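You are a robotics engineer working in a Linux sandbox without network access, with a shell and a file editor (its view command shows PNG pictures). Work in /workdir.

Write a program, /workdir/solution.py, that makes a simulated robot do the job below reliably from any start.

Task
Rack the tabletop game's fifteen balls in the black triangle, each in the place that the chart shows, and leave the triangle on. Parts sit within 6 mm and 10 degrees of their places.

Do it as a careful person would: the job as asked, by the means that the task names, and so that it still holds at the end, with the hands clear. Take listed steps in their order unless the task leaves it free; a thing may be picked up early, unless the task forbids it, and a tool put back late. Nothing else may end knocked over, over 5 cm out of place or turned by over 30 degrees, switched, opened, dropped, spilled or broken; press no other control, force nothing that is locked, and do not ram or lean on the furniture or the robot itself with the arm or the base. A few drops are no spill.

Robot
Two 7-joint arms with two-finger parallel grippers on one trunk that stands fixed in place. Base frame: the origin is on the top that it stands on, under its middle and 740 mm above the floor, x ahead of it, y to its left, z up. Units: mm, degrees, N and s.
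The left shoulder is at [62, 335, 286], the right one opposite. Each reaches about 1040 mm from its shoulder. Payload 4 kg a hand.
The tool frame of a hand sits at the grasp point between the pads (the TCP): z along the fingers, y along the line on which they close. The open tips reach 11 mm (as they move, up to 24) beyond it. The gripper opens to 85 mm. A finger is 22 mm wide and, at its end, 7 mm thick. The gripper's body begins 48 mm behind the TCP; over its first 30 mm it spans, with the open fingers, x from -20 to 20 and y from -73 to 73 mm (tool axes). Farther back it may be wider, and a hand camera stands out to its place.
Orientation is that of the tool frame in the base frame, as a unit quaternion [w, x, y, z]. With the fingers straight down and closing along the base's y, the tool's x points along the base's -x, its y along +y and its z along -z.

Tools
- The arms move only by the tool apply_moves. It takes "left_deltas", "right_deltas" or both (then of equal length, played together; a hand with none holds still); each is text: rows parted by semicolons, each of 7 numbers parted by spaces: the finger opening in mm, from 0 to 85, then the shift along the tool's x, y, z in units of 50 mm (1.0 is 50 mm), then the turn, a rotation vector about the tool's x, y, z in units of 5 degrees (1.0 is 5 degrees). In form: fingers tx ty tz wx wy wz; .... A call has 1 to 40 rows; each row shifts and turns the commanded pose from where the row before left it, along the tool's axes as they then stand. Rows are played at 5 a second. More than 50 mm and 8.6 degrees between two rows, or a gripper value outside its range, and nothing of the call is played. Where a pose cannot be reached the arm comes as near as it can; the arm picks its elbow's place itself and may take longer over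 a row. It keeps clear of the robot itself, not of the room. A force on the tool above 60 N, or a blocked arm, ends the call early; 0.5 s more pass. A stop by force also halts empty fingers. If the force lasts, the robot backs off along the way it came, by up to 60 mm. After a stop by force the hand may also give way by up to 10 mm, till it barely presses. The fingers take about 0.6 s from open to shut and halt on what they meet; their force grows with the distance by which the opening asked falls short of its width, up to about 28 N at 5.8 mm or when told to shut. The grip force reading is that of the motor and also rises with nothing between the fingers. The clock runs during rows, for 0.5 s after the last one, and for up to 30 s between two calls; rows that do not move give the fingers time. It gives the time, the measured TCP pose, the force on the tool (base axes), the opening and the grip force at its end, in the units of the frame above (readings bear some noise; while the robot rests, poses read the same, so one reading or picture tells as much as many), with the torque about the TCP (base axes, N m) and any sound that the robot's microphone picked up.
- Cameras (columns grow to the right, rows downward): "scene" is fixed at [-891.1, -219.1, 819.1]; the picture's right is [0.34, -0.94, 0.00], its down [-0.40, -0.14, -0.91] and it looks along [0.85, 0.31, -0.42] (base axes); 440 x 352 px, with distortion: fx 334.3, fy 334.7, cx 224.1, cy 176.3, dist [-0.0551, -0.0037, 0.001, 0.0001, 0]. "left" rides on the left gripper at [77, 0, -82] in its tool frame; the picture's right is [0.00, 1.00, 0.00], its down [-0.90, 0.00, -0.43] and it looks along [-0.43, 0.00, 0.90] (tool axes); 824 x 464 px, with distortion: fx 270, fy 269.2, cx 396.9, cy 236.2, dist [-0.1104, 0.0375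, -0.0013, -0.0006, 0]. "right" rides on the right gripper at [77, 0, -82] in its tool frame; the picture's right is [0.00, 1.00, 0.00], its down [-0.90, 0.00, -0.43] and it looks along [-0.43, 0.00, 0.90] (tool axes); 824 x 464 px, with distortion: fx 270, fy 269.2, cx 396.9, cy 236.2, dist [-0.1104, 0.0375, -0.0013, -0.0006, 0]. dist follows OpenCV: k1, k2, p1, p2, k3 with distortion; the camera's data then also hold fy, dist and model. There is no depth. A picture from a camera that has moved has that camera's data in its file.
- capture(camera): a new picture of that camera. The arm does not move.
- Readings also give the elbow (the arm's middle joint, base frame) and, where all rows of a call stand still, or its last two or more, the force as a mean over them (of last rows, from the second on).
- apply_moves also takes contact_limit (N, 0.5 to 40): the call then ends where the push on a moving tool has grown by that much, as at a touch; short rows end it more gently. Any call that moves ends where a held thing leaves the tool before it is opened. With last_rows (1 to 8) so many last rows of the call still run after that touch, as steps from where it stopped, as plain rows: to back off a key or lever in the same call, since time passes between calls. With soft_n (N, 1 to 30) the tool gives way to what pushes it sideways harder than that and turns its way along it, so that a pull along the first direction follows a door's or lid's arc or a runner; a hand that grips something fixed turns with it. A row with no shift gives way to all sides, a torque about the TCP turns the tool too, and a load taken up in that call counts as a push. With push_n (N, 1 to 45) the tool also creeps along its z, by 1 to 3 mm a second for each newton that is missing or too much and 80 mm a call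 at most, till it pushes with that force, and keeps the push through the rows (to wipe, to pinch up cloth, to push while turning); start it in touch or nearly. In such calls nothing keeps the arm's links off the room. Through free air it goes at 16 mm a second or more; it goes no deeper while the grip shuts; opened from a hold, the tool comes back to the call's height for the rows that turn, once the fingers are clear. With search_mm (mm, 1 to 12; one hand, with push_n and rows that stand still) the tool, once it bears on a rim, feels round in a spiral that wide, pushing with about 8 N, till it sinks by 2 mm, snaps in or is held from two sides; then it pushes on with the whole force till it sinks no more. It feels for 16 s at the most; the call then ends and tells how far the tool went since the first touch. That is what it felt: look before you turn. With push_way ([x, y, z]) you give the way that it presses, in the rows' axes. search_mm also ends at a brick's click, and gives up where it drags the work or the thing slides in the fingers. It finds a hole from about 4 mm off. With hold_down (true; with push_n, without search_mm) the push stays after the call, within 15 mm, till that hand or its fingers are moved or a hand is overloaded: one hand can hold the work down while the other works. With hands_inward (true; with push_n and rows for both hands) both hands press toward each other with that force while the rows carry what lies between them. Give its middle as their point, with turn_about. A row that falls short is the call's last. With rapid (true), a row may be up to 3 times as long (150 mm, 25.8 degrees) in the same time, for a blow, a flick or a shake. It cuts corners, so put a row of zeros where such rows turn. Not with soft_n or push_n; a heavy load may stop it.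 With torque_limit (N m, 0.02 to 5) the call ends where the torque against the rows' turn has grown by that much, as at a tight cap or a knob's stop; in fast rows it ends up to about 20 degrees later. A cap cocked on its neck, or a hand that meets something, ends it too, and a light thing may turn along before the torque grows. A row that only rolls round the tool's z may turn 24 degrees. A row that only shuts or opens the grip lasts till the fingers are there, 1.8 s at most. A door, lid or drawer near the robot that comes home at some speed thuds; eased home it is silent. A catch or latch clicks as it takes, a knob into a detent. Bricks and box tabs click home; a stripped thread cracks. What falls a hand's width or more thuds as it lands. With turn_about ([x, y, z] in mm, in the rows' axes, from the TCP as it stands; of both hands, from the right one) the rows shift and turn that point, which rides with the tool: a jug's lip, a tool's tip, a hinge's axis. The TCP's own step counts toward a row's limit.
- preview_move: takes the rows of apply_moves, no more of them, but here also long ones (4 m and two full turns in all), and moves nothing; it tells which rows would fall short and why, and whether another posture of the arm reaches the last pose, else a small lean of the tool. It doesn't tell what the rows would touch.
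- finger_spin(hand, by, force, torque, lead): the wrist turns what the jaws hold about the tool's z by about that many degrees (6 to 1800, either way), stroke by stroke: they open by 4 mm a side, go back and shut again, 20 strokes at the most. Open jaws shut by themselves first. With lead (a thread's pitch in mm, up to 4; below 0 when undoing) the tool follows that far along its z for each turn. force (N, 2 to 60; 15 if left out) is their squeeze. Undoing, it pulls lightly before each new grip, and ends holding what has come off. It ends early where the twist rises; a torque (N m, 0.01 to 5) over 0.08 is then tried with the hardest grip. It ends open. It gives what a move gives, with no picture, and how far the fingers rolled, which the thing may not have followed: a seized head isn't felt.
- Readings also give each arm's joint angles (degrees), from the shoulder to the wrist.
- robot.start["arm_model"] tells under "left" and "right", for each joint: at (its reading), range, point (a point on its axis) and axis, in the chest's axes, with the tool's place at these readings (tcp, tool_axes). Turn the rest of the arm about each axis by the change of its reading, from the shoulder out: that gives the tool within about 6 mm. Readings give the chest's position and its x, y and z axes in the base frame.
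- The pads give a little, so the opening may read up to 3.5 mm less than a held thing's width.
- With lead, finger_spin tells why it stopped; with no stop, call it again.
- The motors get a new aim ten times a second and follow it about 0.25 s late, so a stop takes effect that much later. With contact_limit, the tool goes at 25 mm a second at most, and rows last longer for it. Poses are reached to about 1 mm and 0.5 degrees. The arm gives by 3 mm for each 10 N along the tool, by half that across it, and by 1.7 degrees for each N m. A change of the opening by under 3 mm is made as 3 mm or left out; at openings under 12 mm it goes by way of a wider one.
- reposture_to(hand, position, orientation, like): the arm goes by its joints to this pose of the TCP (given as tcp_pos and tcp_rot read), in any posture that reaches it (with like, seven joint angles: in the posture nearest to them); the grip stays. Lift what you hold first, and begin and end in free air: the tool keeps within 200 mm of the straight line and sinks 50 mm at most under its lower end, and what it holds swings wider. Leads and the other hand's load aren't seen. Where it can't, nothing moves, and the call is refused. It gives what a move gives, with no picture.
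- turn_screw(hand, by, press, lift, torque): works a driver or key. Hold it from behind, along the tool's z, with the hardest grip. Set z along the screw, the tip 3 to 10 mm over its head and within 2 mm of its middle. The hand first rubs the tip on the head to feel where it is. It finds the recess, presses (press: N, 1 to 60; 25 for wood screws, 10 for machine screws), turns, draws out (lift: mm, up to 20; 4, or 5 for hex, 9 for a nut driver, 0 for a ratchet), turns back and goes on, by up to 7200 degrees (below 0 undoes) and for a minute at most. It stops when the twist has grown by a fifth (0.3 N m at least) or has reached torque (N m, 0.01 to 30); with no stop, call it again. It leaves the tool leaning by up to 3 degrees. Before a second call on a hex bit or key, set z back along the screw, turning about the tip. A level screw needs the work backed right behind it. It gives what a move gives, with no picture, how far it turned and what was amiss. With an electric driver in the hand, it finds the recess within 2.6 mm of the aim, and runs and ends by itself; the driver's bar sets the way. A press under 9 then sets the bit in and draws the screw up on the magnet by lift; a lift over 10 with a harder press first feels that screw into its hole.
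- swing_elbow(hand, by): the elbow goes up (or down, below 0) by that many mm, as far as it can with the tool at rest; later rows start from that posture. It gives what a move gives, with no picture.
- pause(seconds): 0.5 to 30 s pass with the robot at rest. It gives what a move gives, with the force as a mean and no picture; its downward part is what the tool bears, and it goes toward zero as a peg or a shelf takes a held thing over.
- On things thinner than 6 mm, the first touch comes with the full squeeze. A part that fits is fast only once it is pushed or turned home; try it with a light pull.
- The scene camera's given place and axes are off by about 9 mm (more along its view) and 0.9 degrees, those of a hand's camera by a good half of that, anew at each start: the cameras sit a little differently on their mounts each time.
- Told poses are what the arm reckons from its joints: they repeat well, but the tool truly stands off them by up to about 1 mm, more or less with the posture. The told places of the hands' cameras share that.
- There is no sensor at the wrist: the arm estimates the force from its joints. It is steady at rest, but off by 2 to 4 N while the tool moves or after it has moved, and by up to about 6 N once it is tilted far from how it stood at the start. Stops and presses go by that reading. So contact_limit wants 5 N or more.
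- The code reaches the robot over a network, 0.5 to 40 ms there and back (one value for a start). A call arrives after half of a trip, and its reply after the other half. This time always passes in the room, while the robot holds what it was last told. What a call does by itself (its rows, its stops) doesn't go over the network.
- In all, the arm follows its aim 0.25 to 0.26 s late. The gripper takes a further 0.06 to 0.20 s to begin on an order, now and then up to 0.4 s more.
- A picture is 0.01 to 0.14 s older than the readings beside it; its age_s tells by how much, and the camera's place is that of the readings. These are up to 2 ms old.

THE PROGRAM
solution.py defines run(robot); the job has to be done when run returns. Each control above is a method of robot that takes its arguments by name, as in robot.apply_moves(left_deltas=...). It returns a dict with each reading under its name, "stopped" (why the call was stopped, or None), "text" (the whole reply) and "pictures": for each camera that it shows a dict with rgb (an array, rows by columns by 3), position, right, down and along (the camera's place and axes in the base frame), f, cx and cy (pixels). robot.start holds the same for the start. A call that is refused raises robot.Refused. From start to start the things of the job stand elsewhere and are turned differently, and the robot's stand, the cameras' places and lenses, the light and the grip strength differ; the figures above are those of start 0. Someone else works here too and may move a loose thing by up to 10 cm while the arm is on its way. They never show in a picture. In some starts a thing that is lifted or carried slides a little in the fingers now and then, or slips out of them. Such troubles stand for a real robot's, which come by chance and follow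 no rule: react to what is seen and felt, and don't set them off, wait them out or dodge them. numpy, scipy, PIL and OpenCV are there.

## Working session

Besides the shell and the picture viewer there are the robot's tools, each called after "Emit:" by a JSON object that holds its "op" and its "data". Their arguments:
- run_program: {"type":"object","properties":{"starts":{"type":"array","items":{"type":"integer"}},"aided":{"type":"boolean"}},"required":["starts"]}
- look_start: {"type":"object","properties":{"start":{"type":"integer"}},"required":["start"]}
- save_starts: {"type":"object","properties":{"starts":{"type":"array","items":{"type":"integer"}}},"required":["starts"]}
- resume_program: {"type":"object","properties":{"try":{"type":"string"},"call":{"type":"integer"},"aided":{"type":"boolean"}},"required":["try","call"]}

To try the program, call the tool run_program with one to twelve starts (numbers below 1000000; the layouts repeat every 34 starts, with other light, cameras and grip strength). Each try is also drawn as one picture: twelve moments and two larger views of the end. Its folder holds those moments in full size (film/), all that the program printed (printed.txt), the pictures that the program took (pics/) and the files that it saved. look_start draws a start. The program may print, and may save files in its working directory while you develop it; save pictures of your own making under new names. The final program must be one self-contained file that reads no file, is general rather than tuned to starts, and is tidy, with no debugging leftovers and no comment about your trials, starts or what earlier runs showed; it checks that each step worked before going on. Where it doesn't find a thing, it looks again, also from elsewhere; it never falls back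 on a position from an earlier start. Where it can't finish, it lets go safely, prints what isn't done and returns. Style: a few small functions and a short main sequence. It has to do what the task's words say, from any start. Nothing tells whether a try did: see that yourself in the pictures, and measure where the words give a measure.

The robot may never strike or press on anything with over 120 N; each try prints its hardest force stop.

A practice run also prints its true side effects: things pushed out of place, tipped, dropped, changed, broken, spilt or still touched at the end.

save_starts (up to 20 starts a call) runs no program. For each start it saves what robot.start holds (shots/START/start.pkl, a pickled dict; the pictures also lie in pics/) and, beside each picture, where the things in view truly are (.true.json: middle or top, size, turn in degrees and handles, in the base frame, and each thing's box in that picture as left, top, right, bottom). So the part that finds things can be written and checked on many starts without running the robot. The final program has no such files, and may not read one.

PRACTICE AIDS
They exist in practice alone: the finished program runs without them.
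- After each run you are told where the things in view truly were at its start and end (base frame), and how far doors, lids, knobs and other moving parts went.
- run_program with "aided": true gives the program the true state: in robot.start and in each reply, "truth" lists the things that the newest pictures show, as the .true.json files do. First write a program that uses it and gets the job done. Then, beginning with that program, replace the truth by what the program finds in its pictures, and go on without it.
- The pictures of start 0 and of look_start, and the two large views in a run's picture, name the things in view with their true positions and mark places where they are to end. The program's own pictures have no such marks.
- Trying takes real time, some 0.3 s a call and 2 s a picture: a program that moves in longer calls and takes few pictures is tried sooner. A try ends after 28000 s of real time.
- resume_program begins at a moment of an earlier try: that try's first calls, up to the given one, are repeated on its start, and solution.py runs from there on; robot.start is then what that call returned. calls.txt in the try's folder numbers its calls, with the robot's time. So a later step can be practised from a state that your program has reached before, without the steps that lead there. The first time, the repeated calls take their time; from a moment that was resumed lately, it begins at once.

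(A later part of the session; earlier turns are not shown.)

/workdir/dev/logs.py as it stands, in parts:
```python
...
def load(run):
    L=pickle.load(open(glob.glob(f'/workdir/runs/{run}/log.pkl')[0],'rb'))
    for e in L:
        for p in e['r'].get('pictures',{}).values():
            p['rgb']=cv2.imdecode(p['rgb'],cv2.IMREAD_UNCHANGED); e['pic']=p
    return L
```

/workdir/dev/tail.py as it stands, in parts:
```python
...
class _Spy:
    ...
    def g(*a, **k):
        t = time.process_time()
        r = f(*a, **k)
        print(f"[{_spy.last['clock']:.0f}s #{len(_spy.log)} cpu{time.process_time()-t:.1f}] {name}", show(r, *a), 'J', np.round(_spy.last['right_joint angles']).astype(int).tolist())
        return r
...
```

Emit:
{"op": "run_program", "data": {"starts": [3,6,8,10,11,12], "aided": true}}

```text
start 3: the program ran to its end; ended at 461 s after 352 calls; force stops 0; side effects: none; picture: runs/010_start3/film.png
truly, at the start (base frame, mm): mini one ball middle [455.0, -85.0, 69.0], turned 26.0 degrees; mini nine ball middle [384.0, -259.0, 69.0], turned 32.0 degrees; mini two ball middle [317.0, -258.0, 69.0], turned 34.0 degrees; mini three ball middle [386.0, -89.0, 69.0], turned -9.0 degrees; mini eight ball middle [529.0, -172.0, 69.0], turned 17.0 degrees; mini ten ball middle [529.0, -86.0, 69.0], turned -3.0 degrees; mini eleven ball middle [321.0, -85.0, 69.0], turned -4.0 degrees; mini four ball middle [254.0, -256.0, 69.0], turned 5.0 degrees; mini twelve ball middle [461.0, -173.0, 69.0], turned -18.0 degrees; mini five ball middle [387.0, -169.0, 69.0], turned -29.0 degrees; mini six ball middle [531.0, -253.0, 69.0], turned -3.0 degrees; mini thirteen ball middle [456.0, -257.0, 69.0], turned -17.0 degrees; mini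 fourteen ball middle [245.0, -87.0, 69.0], turned -9.0 degrees; mini seven ball middle [255.0, -174.0, 69.0], turned -1.0 degrees; mini fifteen ball middle [320.0, -167.0, 69.0], turned 15.0 degrees; tabletop pool game middle [510.0, -165.0, 38.0], turned 0.0 degrees
truly, at the end (base frame, mm): mini one ball middle [611.0, -164.0, 69.0], turned 25.0 degrees; mini nine ball middle [644.0, -183.0, 69.0], turned 91.0 degrees; mini two ball middle [644.0, -144.0, 69.0], turned -24.0 degrees; mini three ball middle [679.0, -203.0, 69.0], turned -9.0 degrees; mini eight ball middle [678.0, -164.0, 69.0], turned 18.0 degrees; mini ten ball middle [677.0, -125.0, 69.0], turned 1.0 degrees; mini eleven ball middle [712.0, -222.0, 69.0], turned 57.0 degrees; mini four ball middle [711.0, -184.0, 69.0], turned 64.0 degrees; mini twelve ball middle [713.0, -143.0, 69.0], turned -21.0 degrees; mini five ball middle [712.0, -105.0, 69.0], turned -87.0 degrees; mini six ball middle [745.0, -241.0, 69.0], turned -63.0 degrees; mini thirteen ball middle [746.0, -202.0, 69.0], turned -76.0 degrees; mini fourteen ball middle [746.0, -164.0, 69.0], turned -9.0 degrees; mini seven ball middle [746.0, -124.0, 69.0], turned 59.0 degrees; mini fifteen ball middle [745.0, -86.0, 69.0], turned 75.0 degrees; tabletop pool game middle [510.0, -165.0, 38.0], turned 0.0 degrees
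ot [2.0, -0.3, -0.9] [677.1, -162.4, 106.3] 54.5
[413s #313 cpu0.0] pick (8, False, 54.5) J [18, 54, 6, 54, -5, 73, 18]
[424s #325 cpu1.6] survey n=15 tri=[ 700.2 -164.1] -0.3 err mean [-66.3  -4.9   0.4] max 542.7 J [18, 22, 7, 81, -5, 88, 34]
[430s #327 cpu0.0] pick (15, False, 54.5) J [32, 19, 32, 128, -9, 58, -83]
[436s #333 cpu1.0] survey n=15 tri=[ 700.1 -163.7] -0.4 err mean [-37.8   3.4   0.4] max 565.8 J [24, 21, 4, 81, -6, 89, -19]
[440s #335 cpu0.0] pick (7, False, 54.5) J [60, 14, -5, 126, 2, 43, -87]
[446s #341 cpu0.8] survey n=15 tri=[ 700.2 -163.6] -0.3 err mean [-37.9  -9.9   0.4] max 583.4 J [18, 22, -5, 81, -3, 89, -22]
[449s #343 cpu0.0] pick (7, False, 54.5) J [32, 21, 5, 129, -1, 61, -87]
[456s #349 cpu0.8] survey n=15 tri=[ 700.  -163.8] -0.4 err mean [-38.1 -10.3   0.4] max 584.5 J [13, 22, -11, 81, -1, 88, -24]
[459s #351 cpu0.0] pick (7, False, 54.5) J [28, 22, -1, 129, 1, 61, -89]
Not done: balls [7] are not in their places
clock 460.8 calls 352 pictures 117
.........................................................................................................................................................................................................................................................................................................................................................................................................................................................................................................................................................................................................................................................................................................................................................................................................................................................................................................................................................................................................................................................................................................................................................................................................................................................................................................................................................................................................................................................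...................................................................................................

start 6: the program ran to its end; ended at 441 s after 335 calls; force stops 0; side effects: none; picture: runs/010_start6/film.png
truly, at the start (base frame, mm): mini one ball middle [455.0, -85.0, 69.0], turned 26.0 degrees; mini nine ball middle [384.0, -259.0, 69.0], turned 32.0 degrees; mini two ball middle [317.0, -258.0, 69.0], turned 34.0 degrees; mini three ball middle [386.0, -89.0, 69.0], turned -9.0 degrees; mini eight ball middle [529.0, -172.0, 69.0], turned 17.0 degrees; mini ten ball middle [529.0, -86.0, 69.0], turned -3.0 degrees; mini eleven ball middle [321.0, -85.0, 69.0], turned -4.0 degrees; mini four ball middle [254.0, -256.0, 69.0], turned 5.0 degrees; mini twelve ball middle [461.0, -173.0, 69.0], turned -18.0 degrees; mini five ball middle [387.0, -169.0, 69.0], turned -29.0 degrees; mini six ball middle [531.0, -253.0, 69.0], turned -3.0 degrees; mini thirteen ball middle [456.0, -257.0, 69.0], turned -17.0 degrees; mini fourteen ball middle [245.0, -87.0, 69.0], turned -9.0 degrees; mini seven ball middle [255.0, -174.0, 69.0], turned -1.0 degrees; mini fifteen ball middle [320.0, -167.0, 69.0], turned 15.0 degrees; rack chart middle [606.0, 241.0, 120.0], turned 18.0 degrees
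truly, at the end (base frame, mm): mini one ball middle [611.0, -165.0, 69.0], turned 25.0 degrees; mini nine ball middle [644.0, -184.0, 69.0], turned 92.0 degrees; mini two ball middle [643.0, -145.0, 69.0], turned -24.0 degrees; mini three ball middle [677.0, -203.0, 69.0], turned -9.0 degrees; mini eight ball middle [677.0, -164.0, 69.0], turned 18.0 degrees; mini ten ball middle [676.0, -126.0, 69.0], turned -4.0 degrees; mini eleven ball middle [712.0, -221.0, 69.0], turned 56.0 degrees; mini four ball middle [712.0, -183.0, 69.0], turned 64.0 degrees; mini twelve ball middle [711.0, -145.0, 69.0], turned -18.0 degrees; mini five ball middle [711.0, -107.0, 69.0], turned -89.0 degrees; mini six ball middle [744.0, -241.0, 69.0], turned -64.0 degrees; mini thirteen ball middle [745.0, -203.0, 69.0], turned -77.0 degrees; mini fourteen ball middle [745.0, -165.0, 69.0], turned -8.0 degrees; mini seven ball middle [746.0, -127.0, 69.0], turned 53.0 degrees; mini fifteen ball middle [745.0, -88.0, 69.0], turned 75.0 degrees; black triangle middle [678.0, -165.0, 62.0], turned 90.0 degrees
[-0.8 -0.3  0.8] max 5.7 J [33, 22, 18, 82, -10, 89, -14]
[406s #302 cpu0.0] pick (4, False, 54.0) J [19, 59, 24, 41, -20, 82, -34]
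[410s #308 cpu0.8] survey n=15 tri=[ 699.6 -164.9] -0.1 err mean [-0.5  0.1  0.8] max 6.4 J [37, 22, 24, 82, -11, 90, -12]
[414s #310 cpu0.0] pick (4, False, 54.0) J [21, 59, 29, 43, -25, 82, -32]
[419s #316 cpu1.0] survey n=15 tri=[ 698.7 -165. ] 0.0 err mean [-0.6 -0.3  0.8] max 6.4 J [39, 22, 28, 82, -13, 90, -11]
[422s #318 cpu0.0] pick (4, False, 54.0) J [22, 60, 31, 43, -27, 82, -31]
[427s #324 cpu0.8] survey n=15 tri=[ 698.9 -165.2] -0.1 err mean [-0.5 -0.3  0.8] max 6.8 J [42, 23, 32, 82, -14, 90, -9]
[430s #326 cpu0.0] pick (4, False, 54.0) J [23, 60, 34, 43, -30, 83, -30]
[435s #332 cpu0.9] survey n=15 tri=[ 699.  -165.1] -0.1 err mean [-0.5 -0.2  0.8] max 6.7 J [44, 23, 36, 82, -16, 91, -8]
[439s #334 cpu0.0] pick (4, False, 54.0) J [24, 61, 39, 42, -33, 85, -29]
Not done: balls [4, 8] are not in their places
clock 440.5 calls 335 pictures 111
............................................................................................................................................................................................................................................................................................................................................................................................................................................................................................................................................................................................................................................................................................................................................................................................................................................................................................................................................................................................................................................................................................................................................................................................................................................................................................................................................................................................................................................................................................................................................................

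start 8: the program ran to its end; ended at 421 s after 309 calls; force stops 0; side effects: none; picture: runs/010_start8/film.png
truly, at the start (base frame, mm): mini one ball middle [455.0, -85.0, 69.0], turned 26.0 degrees; mini nine ball middle [384.0, -259.0, 69.0], turned 32.0 degrees; mini two ball middle [317.0, -258.0, 69.0], turned 34.0 degrees; mini three ball middle [386.0, -89.0, 69.0], turned -9.0 degrees; mini eight ball middle [529.0, -172.0, 69.0], turned 17.0 degrees; mini ten ball middle [529.0, -86.0, 69.0], turned -3.0 degrees; mini eleven ball middle [321.0, -85.0, 69.0], turned -4.0 degrees; mini four ball middle [254.0, -256.0, 69.0], turned 5.0 degrees; mini twelve ball middle [461.0, -173.0, 69.0], turned -18.0 degrees; mini five ball middle [387.0, -169.0, 69.0], turned -29.0 degrees; mini six ball middle [531.0, -253.0, 69.0], turned -3.0 degrees; mini thirteen ball middle [456.0, -257.0, 69.0], turned -17.0 degrees; mini fourteen ball middle [245.0, -87.0, 69.0], turned -9.0 degrees; mini seven ball middle [255.0, -174.0, 69.0], turned -1.0 degrees; mini fifteen ball middle [320.0, -167.0, 69.0], turned 15.0 degrees; rack chart middle [579.0, 256.0, 120.0], turned -4.0 degrees
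truly, at the end (base frame, mm): mini one ball middle [455.0, -85.0, 69.0], turned 26.0 degrees; mini nine ball middle [384.0, -259.0, 69.0], turned 32.0 degrees; mini two ball middle [317.0, -258.0, 69.0], turned 34.0 degrees; mini three ball middle [386.0, -89.0, 69.0], turned -9.0 degrees; mini eight ball middle [529.0, -172.0, 69.0], turned 17.0 degrees; mini ten ball middle [529.0, -86.0, 69.0], turned -3.0 degrees; mini eleven ball middle [321.0, -85.0, 69.0], turned -4.0 degrees; mini four ball middle [696.0, -193.0, 69.0], turned 68.0 degrees; mini twelve ball middle [601.0, -180.0, 69.0], turned 67.0 degrees; mini five ball middle [387.0, -169.0, 69.0], turned -29.0 degrees; mini six ball middle [531.0, -253.0, 69.0], turned -3.0 degrees; mini thirteen ball middle [734.0, -218.0, 69.0], turned -72.0 degrees; mini fourteen ball middle [731.0, -178.0, 69.0], turned -2.0 degrees; mini seven ball middle [723.0, -93.0, 69.0], turned -26.0 degrees; mini fifteen ball middle [680.0, -140.0, 69.0], turned 162.0 degrees; black triangle middle [666.0, -174.0, 62.0], turned 94.0 degrees
3, 82, -18, 92, -5]
[361s #264 cpu0.0] pick (14, False, 53.9) J [19, 64, 25, 33, -22, 86, 55]
[368s #271 cpu0.8] survey n=15 tri=[ 687.2 -174. ] 4.0 err mean [ 0.5 -0.8  0.6] max 2.4 J [51, 26, 47, 82, -19, 92, -4]
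[376s #275 cpu0.0] pick (14, False, 53.9) J [19, 64, 27, 33, -24, 86, 55]
[382s #282 cpu1.1] survey n=15 tri=[ 687.4 -174. ] 4.0 err mean [ 0.5 -0.9  0.6] max 2.6 J [53, 26, 51, 82, -21, 93, -2]
[390s #286 cpu0.0] pick (14, False, 53.9) J [20, 64, 30, 34, -27, 86, 56]
[397s #293 cpu0.9] survey n=15 tri=[ 688.  -173.2] 4.1 err mean [ 0.6 -0.8  0.6] max 2.4 J [55, 27, 54, 82, -22, 94, 0]
[405s #297 cpu0.0] pick (14, False, 53.9) J [21, 65, 33, 33, -30, 87, 57]
[411s #304 cpu0.8] survey n=15 tri=[ 688.7 -173.2] 4.1 err mean [ 0.6 -1.1  0.6] max 2.6 J [56, 28, 56, 82, -23, 94, 0]
[419s #308 cpu0.0] pick (14, False, 53.9) J [21, 65, 35, 33, -32, 87, 57]
Not done: balls [14, 12, 7, 4, 13, 5, 11, 15, 6, 2, 9, 10, 3, 1, 8] are not in their places
clock 421.3 calls 309 pictures 105
............................................................................................................................................................................................................................................................................................................................................................................................................................................................................................................................................................................................................................................................................................................................................................................................................................................................................................................................................................................................................................................................................................................................................................................................................................................................................................................................................................................................................................................................................................................................................................

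start 10: the program ran to its end; ended at 466 s after 347 calls; force stops 0; side effects: none; picture: runs/010_start10/film.png
truly, at the start (base frame, mm): mini one ball middle [505.0, -85.0, 69.0], turned 26.0 degrees; mini nine ball middle [434.0, -259.0, 69.0], turned 32.0 degrees; mini two ball middle [367.0, -258.0, 69.0], turned 34.0 degrees; mini three ball middle [436.0, -89.0, 69.0], turned -9.0 degrees; mini eight ball middle [578.0, -173.0, 69.0], turned 17.0 degrees; mini ten ball middle [579.0, -86.0, 69.0], turned -4.0 degrees; mini eleven ball middle [371.0, -86.0, 69.0], turned -4.0 degrees; mini four ball middle [304.0, -256.0, 69.0], turned 5.0 degrees; mini twelve ball middle [511.0, -173.0, 69.0], turned -18.0 degrees; mini five ball middle [437.0, -169.0, 69.0], turned -29.0 degrees; mini six ball middle [581.0, -253.0, 69.0], turned -3.0 degrees; mini thirteen ball middle [506.0, -257.0, 69.0], turned -17.0 degrees; mini fourteen ball middle [295.0, -87.0, 69.0], turned -9.0 degrees; mini seven ball middle [305.0, -174.0, 69.0], turned -1.0 degrees; mini fifteen ball middle [370.0, -167.0, 69.0], turned 15.0 degrees; tabletop pool game middle [560.0, -165.0, 38.0], turned 0.0 degrees
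truly, at the end (base frame, mm): mini one ball middle [505.0, -85.0, 69.0], turned 26.0 degrees; mini nine ball middle [708.0, -179.0, 69.0], turned 102.0 degrees; mini two ball middle [699.0, -142.0, 69.0], turned -25.0 degrees; mini three ball middle [436.0, -89.0, 69.0], turned -9.0 degrees; mini eight ball middle [578.0, -173.0, 69.0], turned 17.0 degrees; mini ten ball middle [579.0, -86.0, 69.0], turned -4.0 degrees; mini eleven ball middle [772.0, -216.0, 69.0], turned 56.0 degrees; mini four ball middle [761.0, -179.0, 69.0], turned 86.0 degrees; mini twelve ball middle [761.0, -140.0, 69.0], turned -15.0 degrees; mini five ball middle [769.0, -102.0, 69.0], turned -103.0 degrees; mini six ball middle [805.0, -235.0, 69.0], turned -56.0 degrees; mini thirteen ball middle [807.0, -196.0, 69.0], turned -78.0 degrees; mini fourteen ball middle [796.0, -159.0, 69.0], turned -7.0 degrees; mini seven ball middle [805.0, -121.0, 69.0], turned 124.0 degrees; mini fifteen ball middle [806.0, -81.0, 69.0], turned 80.0 degrees; black triangle middle [740.0, -158.0, 62.0], turned 90.0 degrees
 67, 14, 27, -13, 77, -30]
[442s #331 cpu0.8] survey n=15 tri=[ 762.6 -157.8] 0.0 err mean [ 1.1  0.5 -0.3] max 2.1 J [24, 28, 10, 71, -8, 92, -15]
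   STOP ['g', 'pick', 'move'] stopped in row 12 (right hand): the force on the tool changed by as much as was asked; the commanded pose now lies on the row's line, as far along as the tool got [-0.9, 0.4, 1.3] [794.3, -157.2, 105.7] 53.9
[450s #335 cpu0.0] pick (14, False, 53.9) J [16, 67, 15, 26, -15, 78, -29]
[457s #342 cpu0.9] survey n=15 tri=[ 762.5 -157.8] 0.1 err mean [ 0.9  0.6 -0.3] max 2.0 J [25, 28, 12, 71, -9, 93, -14]
   STOP ['g', 'pick', 'move'] stopped in row 11 (right hand): the force on the tool changed by as much as was asked; the commanded pose now lies on the row's line, as far along as the tool got [-1.9, 0.1, -0.6] [794.0, -156.8, 105.2] 53.9
[464s #346 cpu0.0] pick (14, False, 53.9) J [16, 67, 17, 26, -16, 78, -29]
Not done: balls [14, 12, 4, 2, 10, 3, 1, 8] are not in their places
clock 466.4 calls 347 pictures 114
............................................................................................................................................................................................................................................................................................................................................................................................................................................................................................................................................................................................................................................................................................................................................................................................................................................................................................................................................................................................................................................................................................................................................................................................................................................................................................................................................................................................................................................................................................................................................................

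start 11: the program ran to its end; ended at 498 s after 380 calls; force stops 0; side effects: none; picture: runs/010_start11/film.png
truly, at the start (base frame, mm): mini one ball middle [505.0, -85.0, 69.0], turned 26.0 degrees; mini nine ball middle [434.0, -259.0, 69.0], turned 32.0 degrees; mini two ball middle [367.0, -258.0, 69.0], turned 34.0 degrees; mini three ball middle [436.0, -89.0, 69.0], turned -9.0 degrees; mini eight ball middle [579.0, -172.0, 69.0], turned 17.0 degrees; mini ten ball middle [579.0, -86.0, 69.0], turned -3.0 degrees; mini eleven ball middle [371.0, -85.0, 69.0], turned -4.0 degrees; mini four ball middle [304.0, -256.0, 69.0], turned 5.0 degrees; mini twelve ball middle [511.0, -173.0, 69.0], turned -18.0 degrees; mini five ball middle [437.0, -169.0, 69.0], turned -29.0 degrees; mini six ball middle [581.0, -253.0, 69.0], turned -3.0 degrees; mini thirteen ball middle [506.0, -257.0, 69.0], turned -17.0 degrees; mini fourteen ball middle [295.0, -86.0, 69.0], turned -9.0 degrees; mini seven ball middle [305.0, -174.0, 69.0], turned -1.0 degrees; mini fifteen ball middle [370.0, -167.0, 69.0], turned 15.0 degrees; tabletop pool game middle [560.0, -165.0, 38.0], turned 0.0 degrees
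truly, at the end (base frame, mm): mini one ball middle [505.0, -85.0, 69.0], turned 26.0 degrees; mini nine ball middle [434.0, -259.0, 69.0], turned 32.0 degrees; mini two ball middle [367.0, -258.0, 69.0], turned 34.0 degrees; mini three ball middle [436.0, -89.0, 69.0], turned -9.0 degrees; mini eight ball middle [579.0, -172.0, 69.0], turned 17.0 degrees; mini ten ball middle [579.0, -86.0, 69.0], turned -3.0 degrees; mini eleven ball middle [761.0, -216.0, 69.0], turned 59.0 degrees; mini four ball middle [743.0, -182.0, 69.0], turned 63.0 degrees; mini twelve ball middle [676.0, -168.0, 69.0], turned 79.0 degrees; mini five ball middle [759.0, -116.0, 69.0], turned 35.0 degrees; mini six ball middle [710.0, -148.0, 69.0], turned -50.0 degrees; mini thirteen ball middle [798.0, -229.0, 69.0], turned -81.0 degrees; mini fourteen ball middle [805.0, -167.0, 69.0], turned -112.0 degrees; mini seven ball middle [802.0, -129.0, 69.0], turned 60.0 degrees; mini fifteen ball middle [802.0, -91.0, 69.0], turned 62.0 degrees; black triangle middle [738.0, -167.0, 62.0], turned 90.0 degrees
got [-1.6, 1.8, 2.0] [671.6, -163.9, 94.0] 54.5
[464s #352 cpu0.0] pick (12, False, 54.5) J [21, 53, 15, 56, -13, 73, -8]
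[468s #358 cpu0.8] survey n=15 tri=[ 758.9 -166.6] -1.0 err mean [ 0.  -0.8  0.3] max 1.5 J [28, 28, 16, 72, -10, 93, -13]
[477s #363 cpu0.0] pick (14, True, 37.3) J [17, 68, 25, 26, -24, 79, -56]
[484s #369 cpu0.0] put (14, array([ 803.6, -167.4,   69.3]), None, array([ 805., -167.,   69.])) J [18, 67, 28, 26, -27, 78, -66]
[489s #375 cpu0.8] survey n=15 tri=[ 759.7 -168. ] -0.4 err mean [ 0.1 -0.8  0.3] max 1.5 J [30, 28, 19, 72, -11, 93, -12]
   STOP ['g', 'pick', 'move'] stopped in row 12 (right hand): the force on the tool changed by as much as was asked; the commanded pose now lies on the row's line, as far along as the tool got [-0.2, 0.4, 1.6] [676.8, -167.9, 94.0] 54.5
[497s #379 cpu0.0] pick (12, False, 54.5) J [22, 54, 19, 54, -16, 74, -6]
Not done: balls [12, 4, 13, 5, 11, 6, 2, 9, 10, 3, 1, 8] are not in their places
clock 498.3 calls 380 pictures 125
............................................................................................................................................................................................................................................................................................................................................................................................................................................................................................................................................................................................................................................................................................................................................................................................................................................................................................................................................................................................................................................................................................................................................................................................................................................................................................................................................................................................................................................................................................................................................................

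start 12: the program ran to its end; ended at 458 s after 352 calls; force stops 0; side effects: none; picture: runs/010_start12/film.png
truly, at the start (base frame, mm): mini one ball middle [455.0, -85.0, 69.0], turned 26.0 degrees; mini nine ball middle [384.0, -259.0, 69.0], turned 32.0 degrees; mini two ball middle [317.0, -258.0, 69.0], turned 34.0 degrees; mini three ball middle [386.0, -89.0, 69.0], turned -9.0 degrees; mini eight ball middle [529.0, -172.0, 69.0], turned 17.0 degrees; mini ten ball middle [529.0, -86.0, 69.0], turned -3.0 degrees; mini eleven ball middle [321.0, -85.0, 69.0], turned -4.0 degrees; mini four ball middle [254.0, -256.0, 69.0], turned 5.0 degrees; mini twelve ball middle [461.0, -173.0, 69.0], turned -18.0 degrees; mini five ball middle [387.0, -169.0, 69.0], turned -29.0 degrees; mini six ball middle [531.0, -253.0, 69.0], turned -3.0 degrees; mini thirteen ball middle [456.0, -257.0, 69.0], turned -17.0 degrees; mini fourteen ball middle [245.0, -87.0, 69.0], turned -9.0 degrees; mini seven ball middle [255.0, -174.0, 69.0], turned -1.0 degrees; mini fifteen ball middle [320.0, -167.0, 69.0], turned 15.0 degrees; rack chart middle [510.0, 232.0, 120.0], turned 8.0 degrees
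truly, at the end (base frame, mm): mini one ball middle [611.0, -164.0, 69.0], turned 26.0 degrees; mini nine ball middle [643.0, -184.0, 69.0], turned 91.0 degrees; mini two ball middle [645.0, -145.0, 69.0], turned -25.0 degrees; mini three ball middle [676.0, -203.0, 69.0], turned -9.0 degrees; mini eight ball middle [678.0, -164.0, 69.0], turned 17.0 degrees; mini ten ball middle [678.0, -125.0, 69.0], turned -2.0 degrees; mini eleven ball middle [712.0, -222.0, 69.0], turned 57.0 degrees; mini four ball middle [711.0, -183.0, 69.0], turned 63.0 degrees; mini twelve ball middle [712.0, -145.0, 69.0], turned -19.0 degrees; mini five ball middle [712.0, -107.0, 69.0], turned -89.0 degrees; mini six ball middle [745.0, -242.0, 69.0], turned -63.0 degrees; mini thirteen ball middle [745.0, -203.0, 69.0], turned -77.0 degrees; mini fourteen ball middle [745.0, -165.0, 69.0], turned -9.0 degrees; mini seven ball middle [745.0, -127.0, 69.0], turned 58.0 degrees; mini fifteen ball middle [745.0, -87.0, 69.0], turned 74.0 degrees; black triangle middle [678.0, -165.0, 62.0], turned 90.0 degrees
, -7, 89, 36]
[421s #318 cpu0.0] pick (8, False, 54.0) J [25, 55, 26, 51, -22, 78, -24]
[426s #324 cpu0.8] survey n=15 tri=[ 697.6 -164.6] -0.1 err mean [-1.7 -0.   0.3] max 5.1 J [40, 22, 28, 83, -13, 89, -11]
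   STOP ['g', 'pick', 'move'] stopped in row 11 (right hand): the force on the tool changed by as much as was asked; the commanded pose now lies on the row's line, as far along as the tool got [-0.2, -0.6, 2.8] [680.4, -163.4, 105.8] 54.0
[433s #328 cpu0.0] pick (8, False, 54.0) J [26, 56, 29, 54, -25, 76, -22]
[439s #335 cpu0.8] survey n=15 tri=[ 697.5 -164.4] -0.2 err mean [-13.3   9.6   0.3] max 221.4 J [41, 22, 30, 82, -13, 90, -10]
[442s #337 cpu0.0] pick (4, False, 54.0) J [19, 58, 21, 44, -18, 80, 26]
[453s #349 cpu1.6] survey n=15 tri=[ 697.8 -164.1] -0.2 err mean [-2.7  0.7  0.3] max 7.7 J [30, 22, 24, 82, -10, 89, 40]
[456s #351 cpu0.0] pick (8, False, 54.0) J [26, 54, 26, 55, -22, 75, 26]
Not done: balls [8] are not in their places
clock 458.1 calls 352 pictures 117
............................................................................................................................................................................................................................................................................................................................................................................................................................................................................................................................................................................................................................................................................................................................................................................................................................................................................................................................................................................................................................................................................................................................................................................................................................................................................................................................................................................................................................................................................................................................................................
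```

```bash
cd /workdir; for s in 8 10 11; do echo == $s; grep -v -e survey -e Warn -e '^  re' runs/010_start$s/printed.txt | sed 's/J \[.*//; s/array//g; s/cpu[0-9.]*//; s/the force on the tool changed.*as the tool got//' | cut -c1-260 | head -24; done
```

```text
== 8
[16s #5 ] locate_table Table(middle=([ 518., -163.]), angle=0.0, half=([336., 172.]), cloth=50.0) 
[18s #7 ] locate_chart [14, 12, 7, 4, 13, 5, 11, 15, 6, 2, 9, 10, 3, 1, 8] 
[32s #19 ] calibrate ((Table(middle=([ 510., -165.]), angle=0.0, half=([352., 182.]), cloth=np.float64(50.613812867133305)), Triangle(middle=([ 701., -167.]), angle=np.float64(0.0))), ([  1.3,   3.8, -20.2,  -0.1,   0.3,   0.5])) 
[58s #37 ] pick (14, False, 53.9) 
[73s #48 ] pick (14, True, 38.1) 
[84s #54 ] put (14, ([ 729.5, -172.1,   69.6]), None, ([ 728., -172.,   69.])) 
[98s #66 ] pick (12, True, 38.1) 
[107s #72 ] put (12, ([ 694.4, -155. ,   69.6]), None, ([ 693., -155.,   69.])) 
[121s #84 ] pick (7, True, 38.1) 
[131s #90 ] put (7, ([ 726.7, -133.3,   69.6]), None, ([ 726., -132.,   69.])) 
[146s #102 ] pick (4, True, 38.1) 
[156s #108 ] put (4, ([ 697.5, -193.6,   69.6]), None, ([ 698., -192.,   69.])) 
[170s #119 ] pick (13, True, 38.1) 
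[179s #125 ] put (13, ([ 732.4, -210.2,   69.6]), None, ([ 733., -210.,   69.])) 
[194s #137 ] pick (7, True, 38.1) 
   STOP ['g', 'put', 'move'] stopped in row 5 (right hand):  [0.4, 3.1, 1.1] [728.2, -132.6, 125.6] 38.1
[203s #143 ] put (7, ([ 726.6, -133.2,   69.6]), None, ([723., -93.,  69.])) 
[217s #154 ] pick (14, False, 53.9) 
[232s #165 ] pick (14, False, 53.9) 
[246s #176 ] pick (14, False, 53.9) 
[260s #187 ] pick (14, False, 53.9) 
[275s #198 ] pick (14, False, 53.9) 
[289s #209 ] pick (14, False, 53.9) 
[304s #220 ] pick (14, False, 53.9) 
== 10
[15s #5 ] locate_table Table(middle=([ 566., -161.]), angle=0.0, half=([352., 182.]), cloth=50.0) 
[17s #7 ] locate_chart [14, 12, 7, 4, 13, 5, 11, 15, 6, 2, 9, 10, 3, 1, 8] 
[32s #19 ] calibrate ((Table(middle=([ 560., -165.]), angle=0.0, half=([354., 182.]), cloth=np.float64(49.67341923062983)), Triangle(middle=([ 752., -164.]), angle=np.float64(0.0))), ([-0.6, -1. ,  0.1, -0. ,  0.4,  0.1])) 
[48s #30 ] pick (14, True, 38.1) 
[59s #36 ] put (14, ([ 796.4, -163.5,   68.7]), None, ([ 795., -164.,   69.])) 
[71s #47 ] pick (12, True, 38.1) 
[80s #53 ] put (12, ([ 762.5, -144.8,   68.7]), None, ([ 761., -146.,   69.])) 
[93s #64 ] pick (7, True, 38.1) 
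[104s #70 ] put (7, ([ 795.8, -125.2,   68.7]), None, ([ 795., -126.,   69.])) 
[118s #81 ] pick (4, True, 38.1) 
[128s #87 ] put (4, ([ 762.7, -183.5,   68.7]), None, ([ 763., -184.,   69.])) 
[142s #98 ] pick (13, True, 38.1) 
[152s #104 ] put (13, ([ 796.2, -202.8,   68.7]), None, ([ 796., -203.,   69.])) 
[172s #121 ] pick (5, True, 38.1) 
[182s #127 ] put (5, ([ 762.7, -106.2,   68.7]), None, ([ 762., -106.,   69.])) 
[197s #139 ] pick (11, True, 38.1) 
[207s #145 ] put (11, ([ 763.4, -221.8,   68.7]), None, ([ 764., -221.,   69.])) 
[221s #156 ] pick (15, True, 38.1) 
[232s #162 ] put (15, ([796.3, -86.5,  68.7]), None, ([796., -88.,  69.])) 
[252s #179 ] pick (6, True, 38.1) 
[260s #185 ] put (6, ([ 797.5, -241.3,   68.7]), None, ([ 797., -242.,   69.])) 
[274s #196 ] pick (2, True, 38.1) 
[284s #202 ] put (2, ([ 697. , -145. ,   68.7]), None, ([ 696., -146.,   69.])) 
[298s #213 ] pick (9, True, 38.1) 
== 11
[15s #5 ] locate_table Table(middle=([ 562., -159.]), angle=0.0, half=([360., 184.]), cloth=50.0) 
[17s #7 ] locate_chart [14, 12, 7, 4, 13, 5, 11, 15, 6, 2, 9, 10, 3, 1, 8] 
[32s #19 ] calibrate ((Table(middle=([ 558., -165.]), angle=0.0, half=([352., 182.]), cloth=np.float64(50.31428053481021)), Triangle(middle=([ 749., -167.]), angle=np.float64(0.0))), ([ 2.4, -7. ,  6.3, -0. , -0.2,  0.1])) 
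[58s #37 ] pick (14, False, 53.5) 
[80s #55 ] pick (14, True, 38.0) 
[91s #61 ] put (14, ([ 781.7, -170.7,   69.3]), None, ([ 781., -170.,   69.])) 
[104s #72 ] pick (12, True, 38.0) 
[113s #78 ] put (12, ([ 748. , -150.9,   69.3]), None, ([ 747., -151.,   69.])) 
[121s #87 ] pick (7, False, 54.5) 
[136s #98 ] pick (7, True, 38.0) 
[146s #104 ] put (7, ([ 781.9, -131.9,   69.3]), None, ([ 782., -132.,   69.])) 
[168s #122 ] pick (4, True, 38.0) 
[178s #128 ] put (4, ([ 748.1, -189.6,   69.3]), None, ([ 749., -189.,   69.])) 
[191s #139 ] pick (13, True, 38.0) 
[200s #145 ] put (13, ([ 781.2, -209. ,   69.3]), None, ([ 782., -209.,   69.])) 
[214s #157 ] pick (5, True, 38.0) 
[223s #163 ] put (5, ([ 748.7, -112. ,   69.3]), None, ([ 749., -111.,   69.])) 
[238s #174 ] pick (11, True, 38.0) 
[247s #180 ] put (11, ([ 747.1, -228.3,   69.3]), None, ([ 747., -228.,   69.])) 
[262s #192 ] pick (15, True, 38.0) 
[272s #198 ] put (15, ([782.5, -93. ,  69.3]), None, ([782., -92.,  69.])) 
[287s #209 ] pick (5, True, 38.0) 
[296s #215 ] put (5, ([ 748.8, -112. ,   69.3]), None, ([ 752., -107.,   69.])) 
[312s #227 ] pick (12, True, 38.0) 
```

```bash
cd /workdir; cat > dev/tl.py <<'EOF'
import sys,pickle,glob,numpy as np
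np.set_printoptions(precision=1,suppress=True,linewidth=220)
L=pickle.load(open(glob.glob(f'/workdir/runs/{sys.argv[1]}/log.pkl')[0],'rb'))
a,b=int(sys.argv[2]),int(sys.argv[3]); prev={}
for i,e in enumerate(L):
    r=e['r']; ch={k:v.astype(int).tolist() for k,v in e['truth'].items() if k not in prev and not isinstance(k,int) or k in prev and np.abs(prev[k]-v).max()>1.5}
    for k,v in e['truth'].items():
        if k not in prev or np.abs(prev[k]-v).max()>1.5: prev[k]=v
    if a<=i<b and (len(sys.argv)<5 or ch): print(i,'>'.join(w for w in e['who'][2:] if w not in('g','call')),r.get('clock',''),r.get('right_tcp_pos',''),r.get('right_width',''),r.get('right_force',''),(r['stopped'] or '')[:20],ch or '')
EOF
python dev/tl.py 010_start8 0 62;  echo; python dev/tl.py 010_start11 18 62 c; grep survey runs/010_start8/printed.txt | head -8 | cut -c1-120
```

```text
0 clear_left_arm>rise>move 1.9 [383.7, -254.4, 378.9] 85.1 [0.1, 0.1, -0.2]  {'tabletop pool game': [510, -165, 38]}
1 clear_left_arm>move 4.1 [383.7, -254.4, 378.9] 85.1 [0.0, 0.1, -0.2]  
2 locate_table>unfold 12.2 [481.8, -205.2, 348.3] 85.1 [-0.6, 1.0, -1.3]  
3 locate_table>look_at>look_from>move 15.5 [542.6, -196.2, 392.7] 85.1 [-0.8, 1.9, -0.6]  
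4 locate_table>look_at>look_from>look      
5 locate_chart>look_at>look_from>move 17.5 [578.0, -11.3, 302.6] 85.1 [0.0, -0.1, -1.1]  {'black triangle': [678, -165, 62]}
6 locate_chart>look_at>look_from>look      
7 calibrate>look_at>look_from>move 20.0 [472.9, -197.8, 252.1] 85.1 [1.3, 1.8, -0.3]  
8 calibrate>look_at>look_from>look      
9 calibrate>look_at>look_from>move 22.2 [395.6, -141.0, 205.3] 85.1 [1.5, 1.3, -0.6]  
10 calibrate>look_at>look_from>look      
11 calibrate>look_at>look_from>move 24.3 [484.5, -170.5, 270.1] 85.1 [-1.3, 2.0, 0.3]  
12 calibrate>look_at>look_from>look      
13 calibrate>look_at>look_from>move 26.5 [409.0, -224.6, 209.9] 85.1 [-0.3, 1.4, -0.2]  
14 calibrate>look_at>look_from>look      
15 calibrate>look_at>look_from>move 28.9 [457.2, -136.9, 252.7] 85.1 [-0.8, 1.0, -0.5]  
16 calibrate>look_at>look_from>look      
17 calibrate>look_at>look_from>move 32.5 [462.9, -171.1, 196.5] 85.1 [-0.4, 3.2, -1.4]  
18 calibrate>look_at>look_from>look      
19 rack_balls>survey>look_from>move 36.9 [661.9, -167.5, 183.1] 85.1 [-2.8, 0.6, -0.9]  
20 rack_balls>survey>look_from>look      
21 rack_balls>survey>look_from>move 38.4 [557.5, -167.2, 261.0] 85.1 [0.7, 1.7, -1.4]  
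22 rack_balls>survey>look_from>look      
23 rack_balls>survey>look_from>move 40.0 [427.7, -165.0, 305.2] 85.1 [0.9, 1.7, 0.0]  
24 rack_balls>survey>look_from>look      
25 rack_balls>survey>look_from>move 43.2 [682.2, -220.7, 189.4] 85.1 [-0.7, 1.8, 0.5]  
26 rack_balls>survey>look_from>look      
27 rack_balls>survey>look_from>move 44.8 [579.1, -219.9, 266.2] 85.1 [-0.2, 0.5, -0.6]  
28 rack_balls>survey>look_from>look      
29 rack_balls>survey>look_from>move 46.3 [450.4, -219.0, 301.9] 85.1 [-0.5, 1.7, -0.3]  
30 rack_balls>survey>look_from>look      
31 rack_balls>pick>move 51.3 [744.6, -88.3, 142.2] 53.9 [-1.2, 1.4, -1.0]  
32 rack_balls>pick>look      
33 rack_balls>pick>move 54.3 [743.6, -89.0, 87.5] 53.9 [0.5, 0.6, -1.0]  
34 rack_balls>pick>set_fingers 55.6 [743.3, -89.0, 88.2] 9.7 [-0.6, 0.4, -1.1]  {'black triangle': [663, -176, 62]}
35 rack_balls>pick>set_fingers 56.9 [744.0, -88.5, 87.7] 53.9 [-2.0, 1.3, -1.6]  
36 rack_balls>pick>rise>move 58.3 [743.2, -89.3, 134.6] 53.9 [0.7, 1.1, 0.1]  
37 rack_balls>survey>look_from>move 61.2 [660.6, -165.4, 184.2] 84.7 [-1.7, 0.8, -1.0]  
38 rack_balls>survey>look_from>look      
39 rack_balls>survey>look_from>move 62.8 [557.8, -165.4, 261.0] 84.7 [-0.7, 0.6, -2.6]  
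40 rack_balls>survey>look_from>look      
41 rack_balls>survey>look_from>move 64.3 [428.1, -165.0, 305.8] 84.7 [-1.8, 2.0, -0.7]  
42 rack_balls>survey>look_from>look      
43 rack_balls>pick>move 67.5 [245.0, -86.7, 142.6] 53.9 [0.9, 1.5, -0.6]  
44 rack_balls>pick>look      
45 rack_balls>pick>move 70.5 [246.0, -87.3, 87.7] 53.9 [-0.5, 1.8, 0.5]  
46 rack_balls>pick>set_fingers 72.1 [246.0, -87.2, 87.7] 38.1 [-0.4, 1.7, 0.6]  
47 rack_balls>pick>rise>move 73.4 [245.8, -87.5, 133.6] 38.1 [-0.6, 1.6, -0.8]  {14: [245, -88, 115]}
48 rack_balls>put>move 78.4 [730.0, -172.6, 133.3] 38.1 [-0.2, 2.0, -0.9]  {14: [729, -172, 115]}
49 rack_balls>put>look      
50 rack_balls>put>move 79.7 [729.3, -172.1, 101.8] 38.1 [0.9, 0.9, -0.8]  {14: [728, -172, 83]}
51 rack_balls>put>move 81.5 [729.4, -171.9, 87.9] 38.1 [0.4, 2.2, -1.0]  {14: [728, -172, 69]}
52 rack_balls>put>set_fingers 82.4 [729.5, -171.9, 88.2] 43.6 [0.3, 2.2, -0.6]  
53 rack_balls>put>rise>move 83.9 [729.7, -171.9, 134.1] 43.6 [-0.3, 0.9, 0.5]  
54 rack_balls>survey>rise>move 84.8 [729.6, -172.0, 133.8] 43.6 [-0.3, 0.8, 0.5]  
55 rack_balls>survey>look_from>move 86.6 [644.4, -175.7, 183.5] 84.7 [-0.4, 2.5, -2.6]  
56 rack_balls>survey>look_from>look      
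57 rack_balls>survey>look_from>move 88.2 [541.3, -175.4, 260.8] 84.7 [1.8, 3.0, -1.2]  
58 rack_balls>survey>look_from>look      
59 rack_balls>survey>look_from>move 89.7 [427.6, -165.0, 305.6] 84.7 [-0.5, 1.9, -1.5]  
60 rack_balls>survey>look_from>look      
61 rack_balls>pick>move 92.4 [461.6, -173.6, 142.6] 53.9 [-3.2, 1.5, -0.7]  

34 rack_balls>pick>set_fingers 55.3 [794.4, -89.4, 97.1] 0.0 [-0.9, 1.7, 8.2]  {'black triangle': [714, -169, 62]}
54 rack_balls>pick>rise>move 80.0 [295.4, -86.6, 134.3] 38.0 [0.5, 0.6, -0.3]  {14: [295, -87, 116]}
55 rack_balls>put>move 85.0 [780.3, -170.5, 132.3] 38.0 [-0.3, 0.9, 0.5]  {14: [782, -170, 114]}
57 rack_balls>put>move 86.3 [779.8, -170.3, 101.5] 38.0 [0.9, 1.6, 0.4]  {14: [782, -170, 83]}
58 rack_balls>put>move 88.0 [779.5, -170.4, 87.7] 38.0 [1.3, 0.9, -0.9]  {14: [781, -170, 69]}
[46s #31 cpu1.8] survey n=15 tri=[ 700.9 -165.7] -0.1 err mean [33.5 -0.3  0.6] max 501.3 J [3, 24, -17, 80, 3, 89, 26]
[64s #43 cpu0.9] survey n=15 tri=[ 684.9 -175.5] 4.3 err mean [65.2  8.1  0.6] max 342.2 J [19, 22, -3, 81, -3, 88, -21]
[90s #61 cpu0.9] survey n=15 tri=[ 684.8 -175.2] 4.4 err mean [ 0.  -0.4  0.6] max 2.6 J [15, 22, -8, 81, -1, 88, -23]
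[112s #79 cpu0.9] survey n=15 tri=[ 685.1 -175.3] 4.4 err mean [ 0.3 -0.3  0.6] max 2.7 J [16, 22, -7, 80, -2, 89, -22]
[138s #97 cpu0.9] survey n=15 tri=[ 684.9 -175.1] 4.4 err mean [ 0.3 -0.4  0.6] max 3.3 J [15, 22, -9, 81, -1, 88, -24]
[162s #114 cpu0.8] survey n=15 tri=[ 684.9 -175. ] 4.3 err mean [ 0.3 -0.4  0.6] max 3.1 J [16, 22, -7, 80, -2, 89, -22]
[185s #132 cpu0.9] survey n=15 tri=[ 685.  -175.2] 4.4 err mean [ 0.3 -0.8  0.6] max 409.7 J [19, 22, -3, 81, -3, 89, -2
[210s #150 cpu0.7] survey n=15 tri=[ 686.  -174.4] 3.9 err mean [ 0.5 -0.8  0.6] max 2.2 J [19, 22, -3, 81, -3, 88, -21]
```

```bash
cd /workdir; cat > dev/data.py <<'EOF'
"""surveys from logs -> /tmp/surveys.pkl"""
import sys,re,glob,pickle; sys.path.insert(0,'/workdir/dev')
import numpy as np, logs
out=[]
for d in sorted(glob.glob('/workdir/runs/0[1-9]*/log.pkl')):
    run=d.split('/')[-2]; L=logs.load(run); txt=open(d.replace('log.pkl','printed.txt')).read()
    line=[l for l in txt.splitlines() if '] calibrate' in l][0]
    nums=[float(x) for x in re.findall(r'-?\d+\.\d*',line.split('calibrate')[1].replace('float64',''))]
    mount=np.array(nums[9:15]); tb=(np.array(nums[:2]),nums[2],np.array(nums[3:5]),nums[5])
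    group=[]
    for i,e in enumerate(L):
        if 'pic' in e and 'survey' in e['who']:
            group.append(e)
            if len(group)==3:
                tr=dict(L[min(i+1,len(L)-1)]['truth'])
                out.append(dict(run=run,i=i,mount=mount,table=tb,pics=[g['pic'] for g in group],truth=tr)); group=[]
    print(run,len(out),mount,tb)
pickle.dump(out,open('/tmp/surveys.pkl','wb'))
EOF
python dev/data.py; cat > dev/t7.py <<'EOF'
import sys,pickle; sys.path.insert(0,'/workdir/dev')
from main import *
S=pickle.load(open('/tmp/surveys.pkl','rb'))
tiles=[]
for run,i in (('010_start3',300),('010_start6',300),('010_start12',300),('010_start8',20),('010_start10',215),('010_start11',215)):
    s=min((s for s in S if s['run']==run and abs(s['pics'][0]['right'][0])<.1),key=lambda s:abs(s['i']-i))
    im=s['pics'][0]['rgb'][80:340,240:560]
    tiles.append(cv2.resize(im,None,fx=2,fy=2,interpolation=cv2.INTER_CUBIC))
cv2.imwrite('/tmp/a.png',np.vstack([np.hstack(tiles[:3]),np.hstack(tiles[3:])])[...,::-1])
EOF
python dev/t7.py
```

```text
010_start10 24 [-0.6 -1.   0.1 -0.   0.4  0.1] (array([ 560., -165.]), 0.0, array([354., 182.]), 49.67341923062983)
010_start11 51 [ 2.4 -7.   6.3 -0.  -0.2  0.1] (array([ 558., -165.]), 0.0, array([352., 182.]), 50.31428053481021)
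010_start12 75 [-3.3 -6.5  3.   0.2 -0.2  0. ] (array([ 506., -165.]), 0.0, array([356., 182.]), 50.29337117895433)
010_start3 99 [ 4.2 -4.1  6.2  0.9 -0.1  0.1] (array([ 508., -165.]), 0.0, array([354., 182.]), 50.41365265945538)
010_start6 121 [-0.8  4.4  1.   0.  -0.5  0.5] (array([ 508., -167.]), 0.0, array([354., 184.]), 50.7571673099507)
010_start8 144 [  1.3   3.8 -20.2  -0.1   0.3   0.5] (array([ 510., -165.]), 0.0, array([352., 182.]), 50.613812867133305)
```

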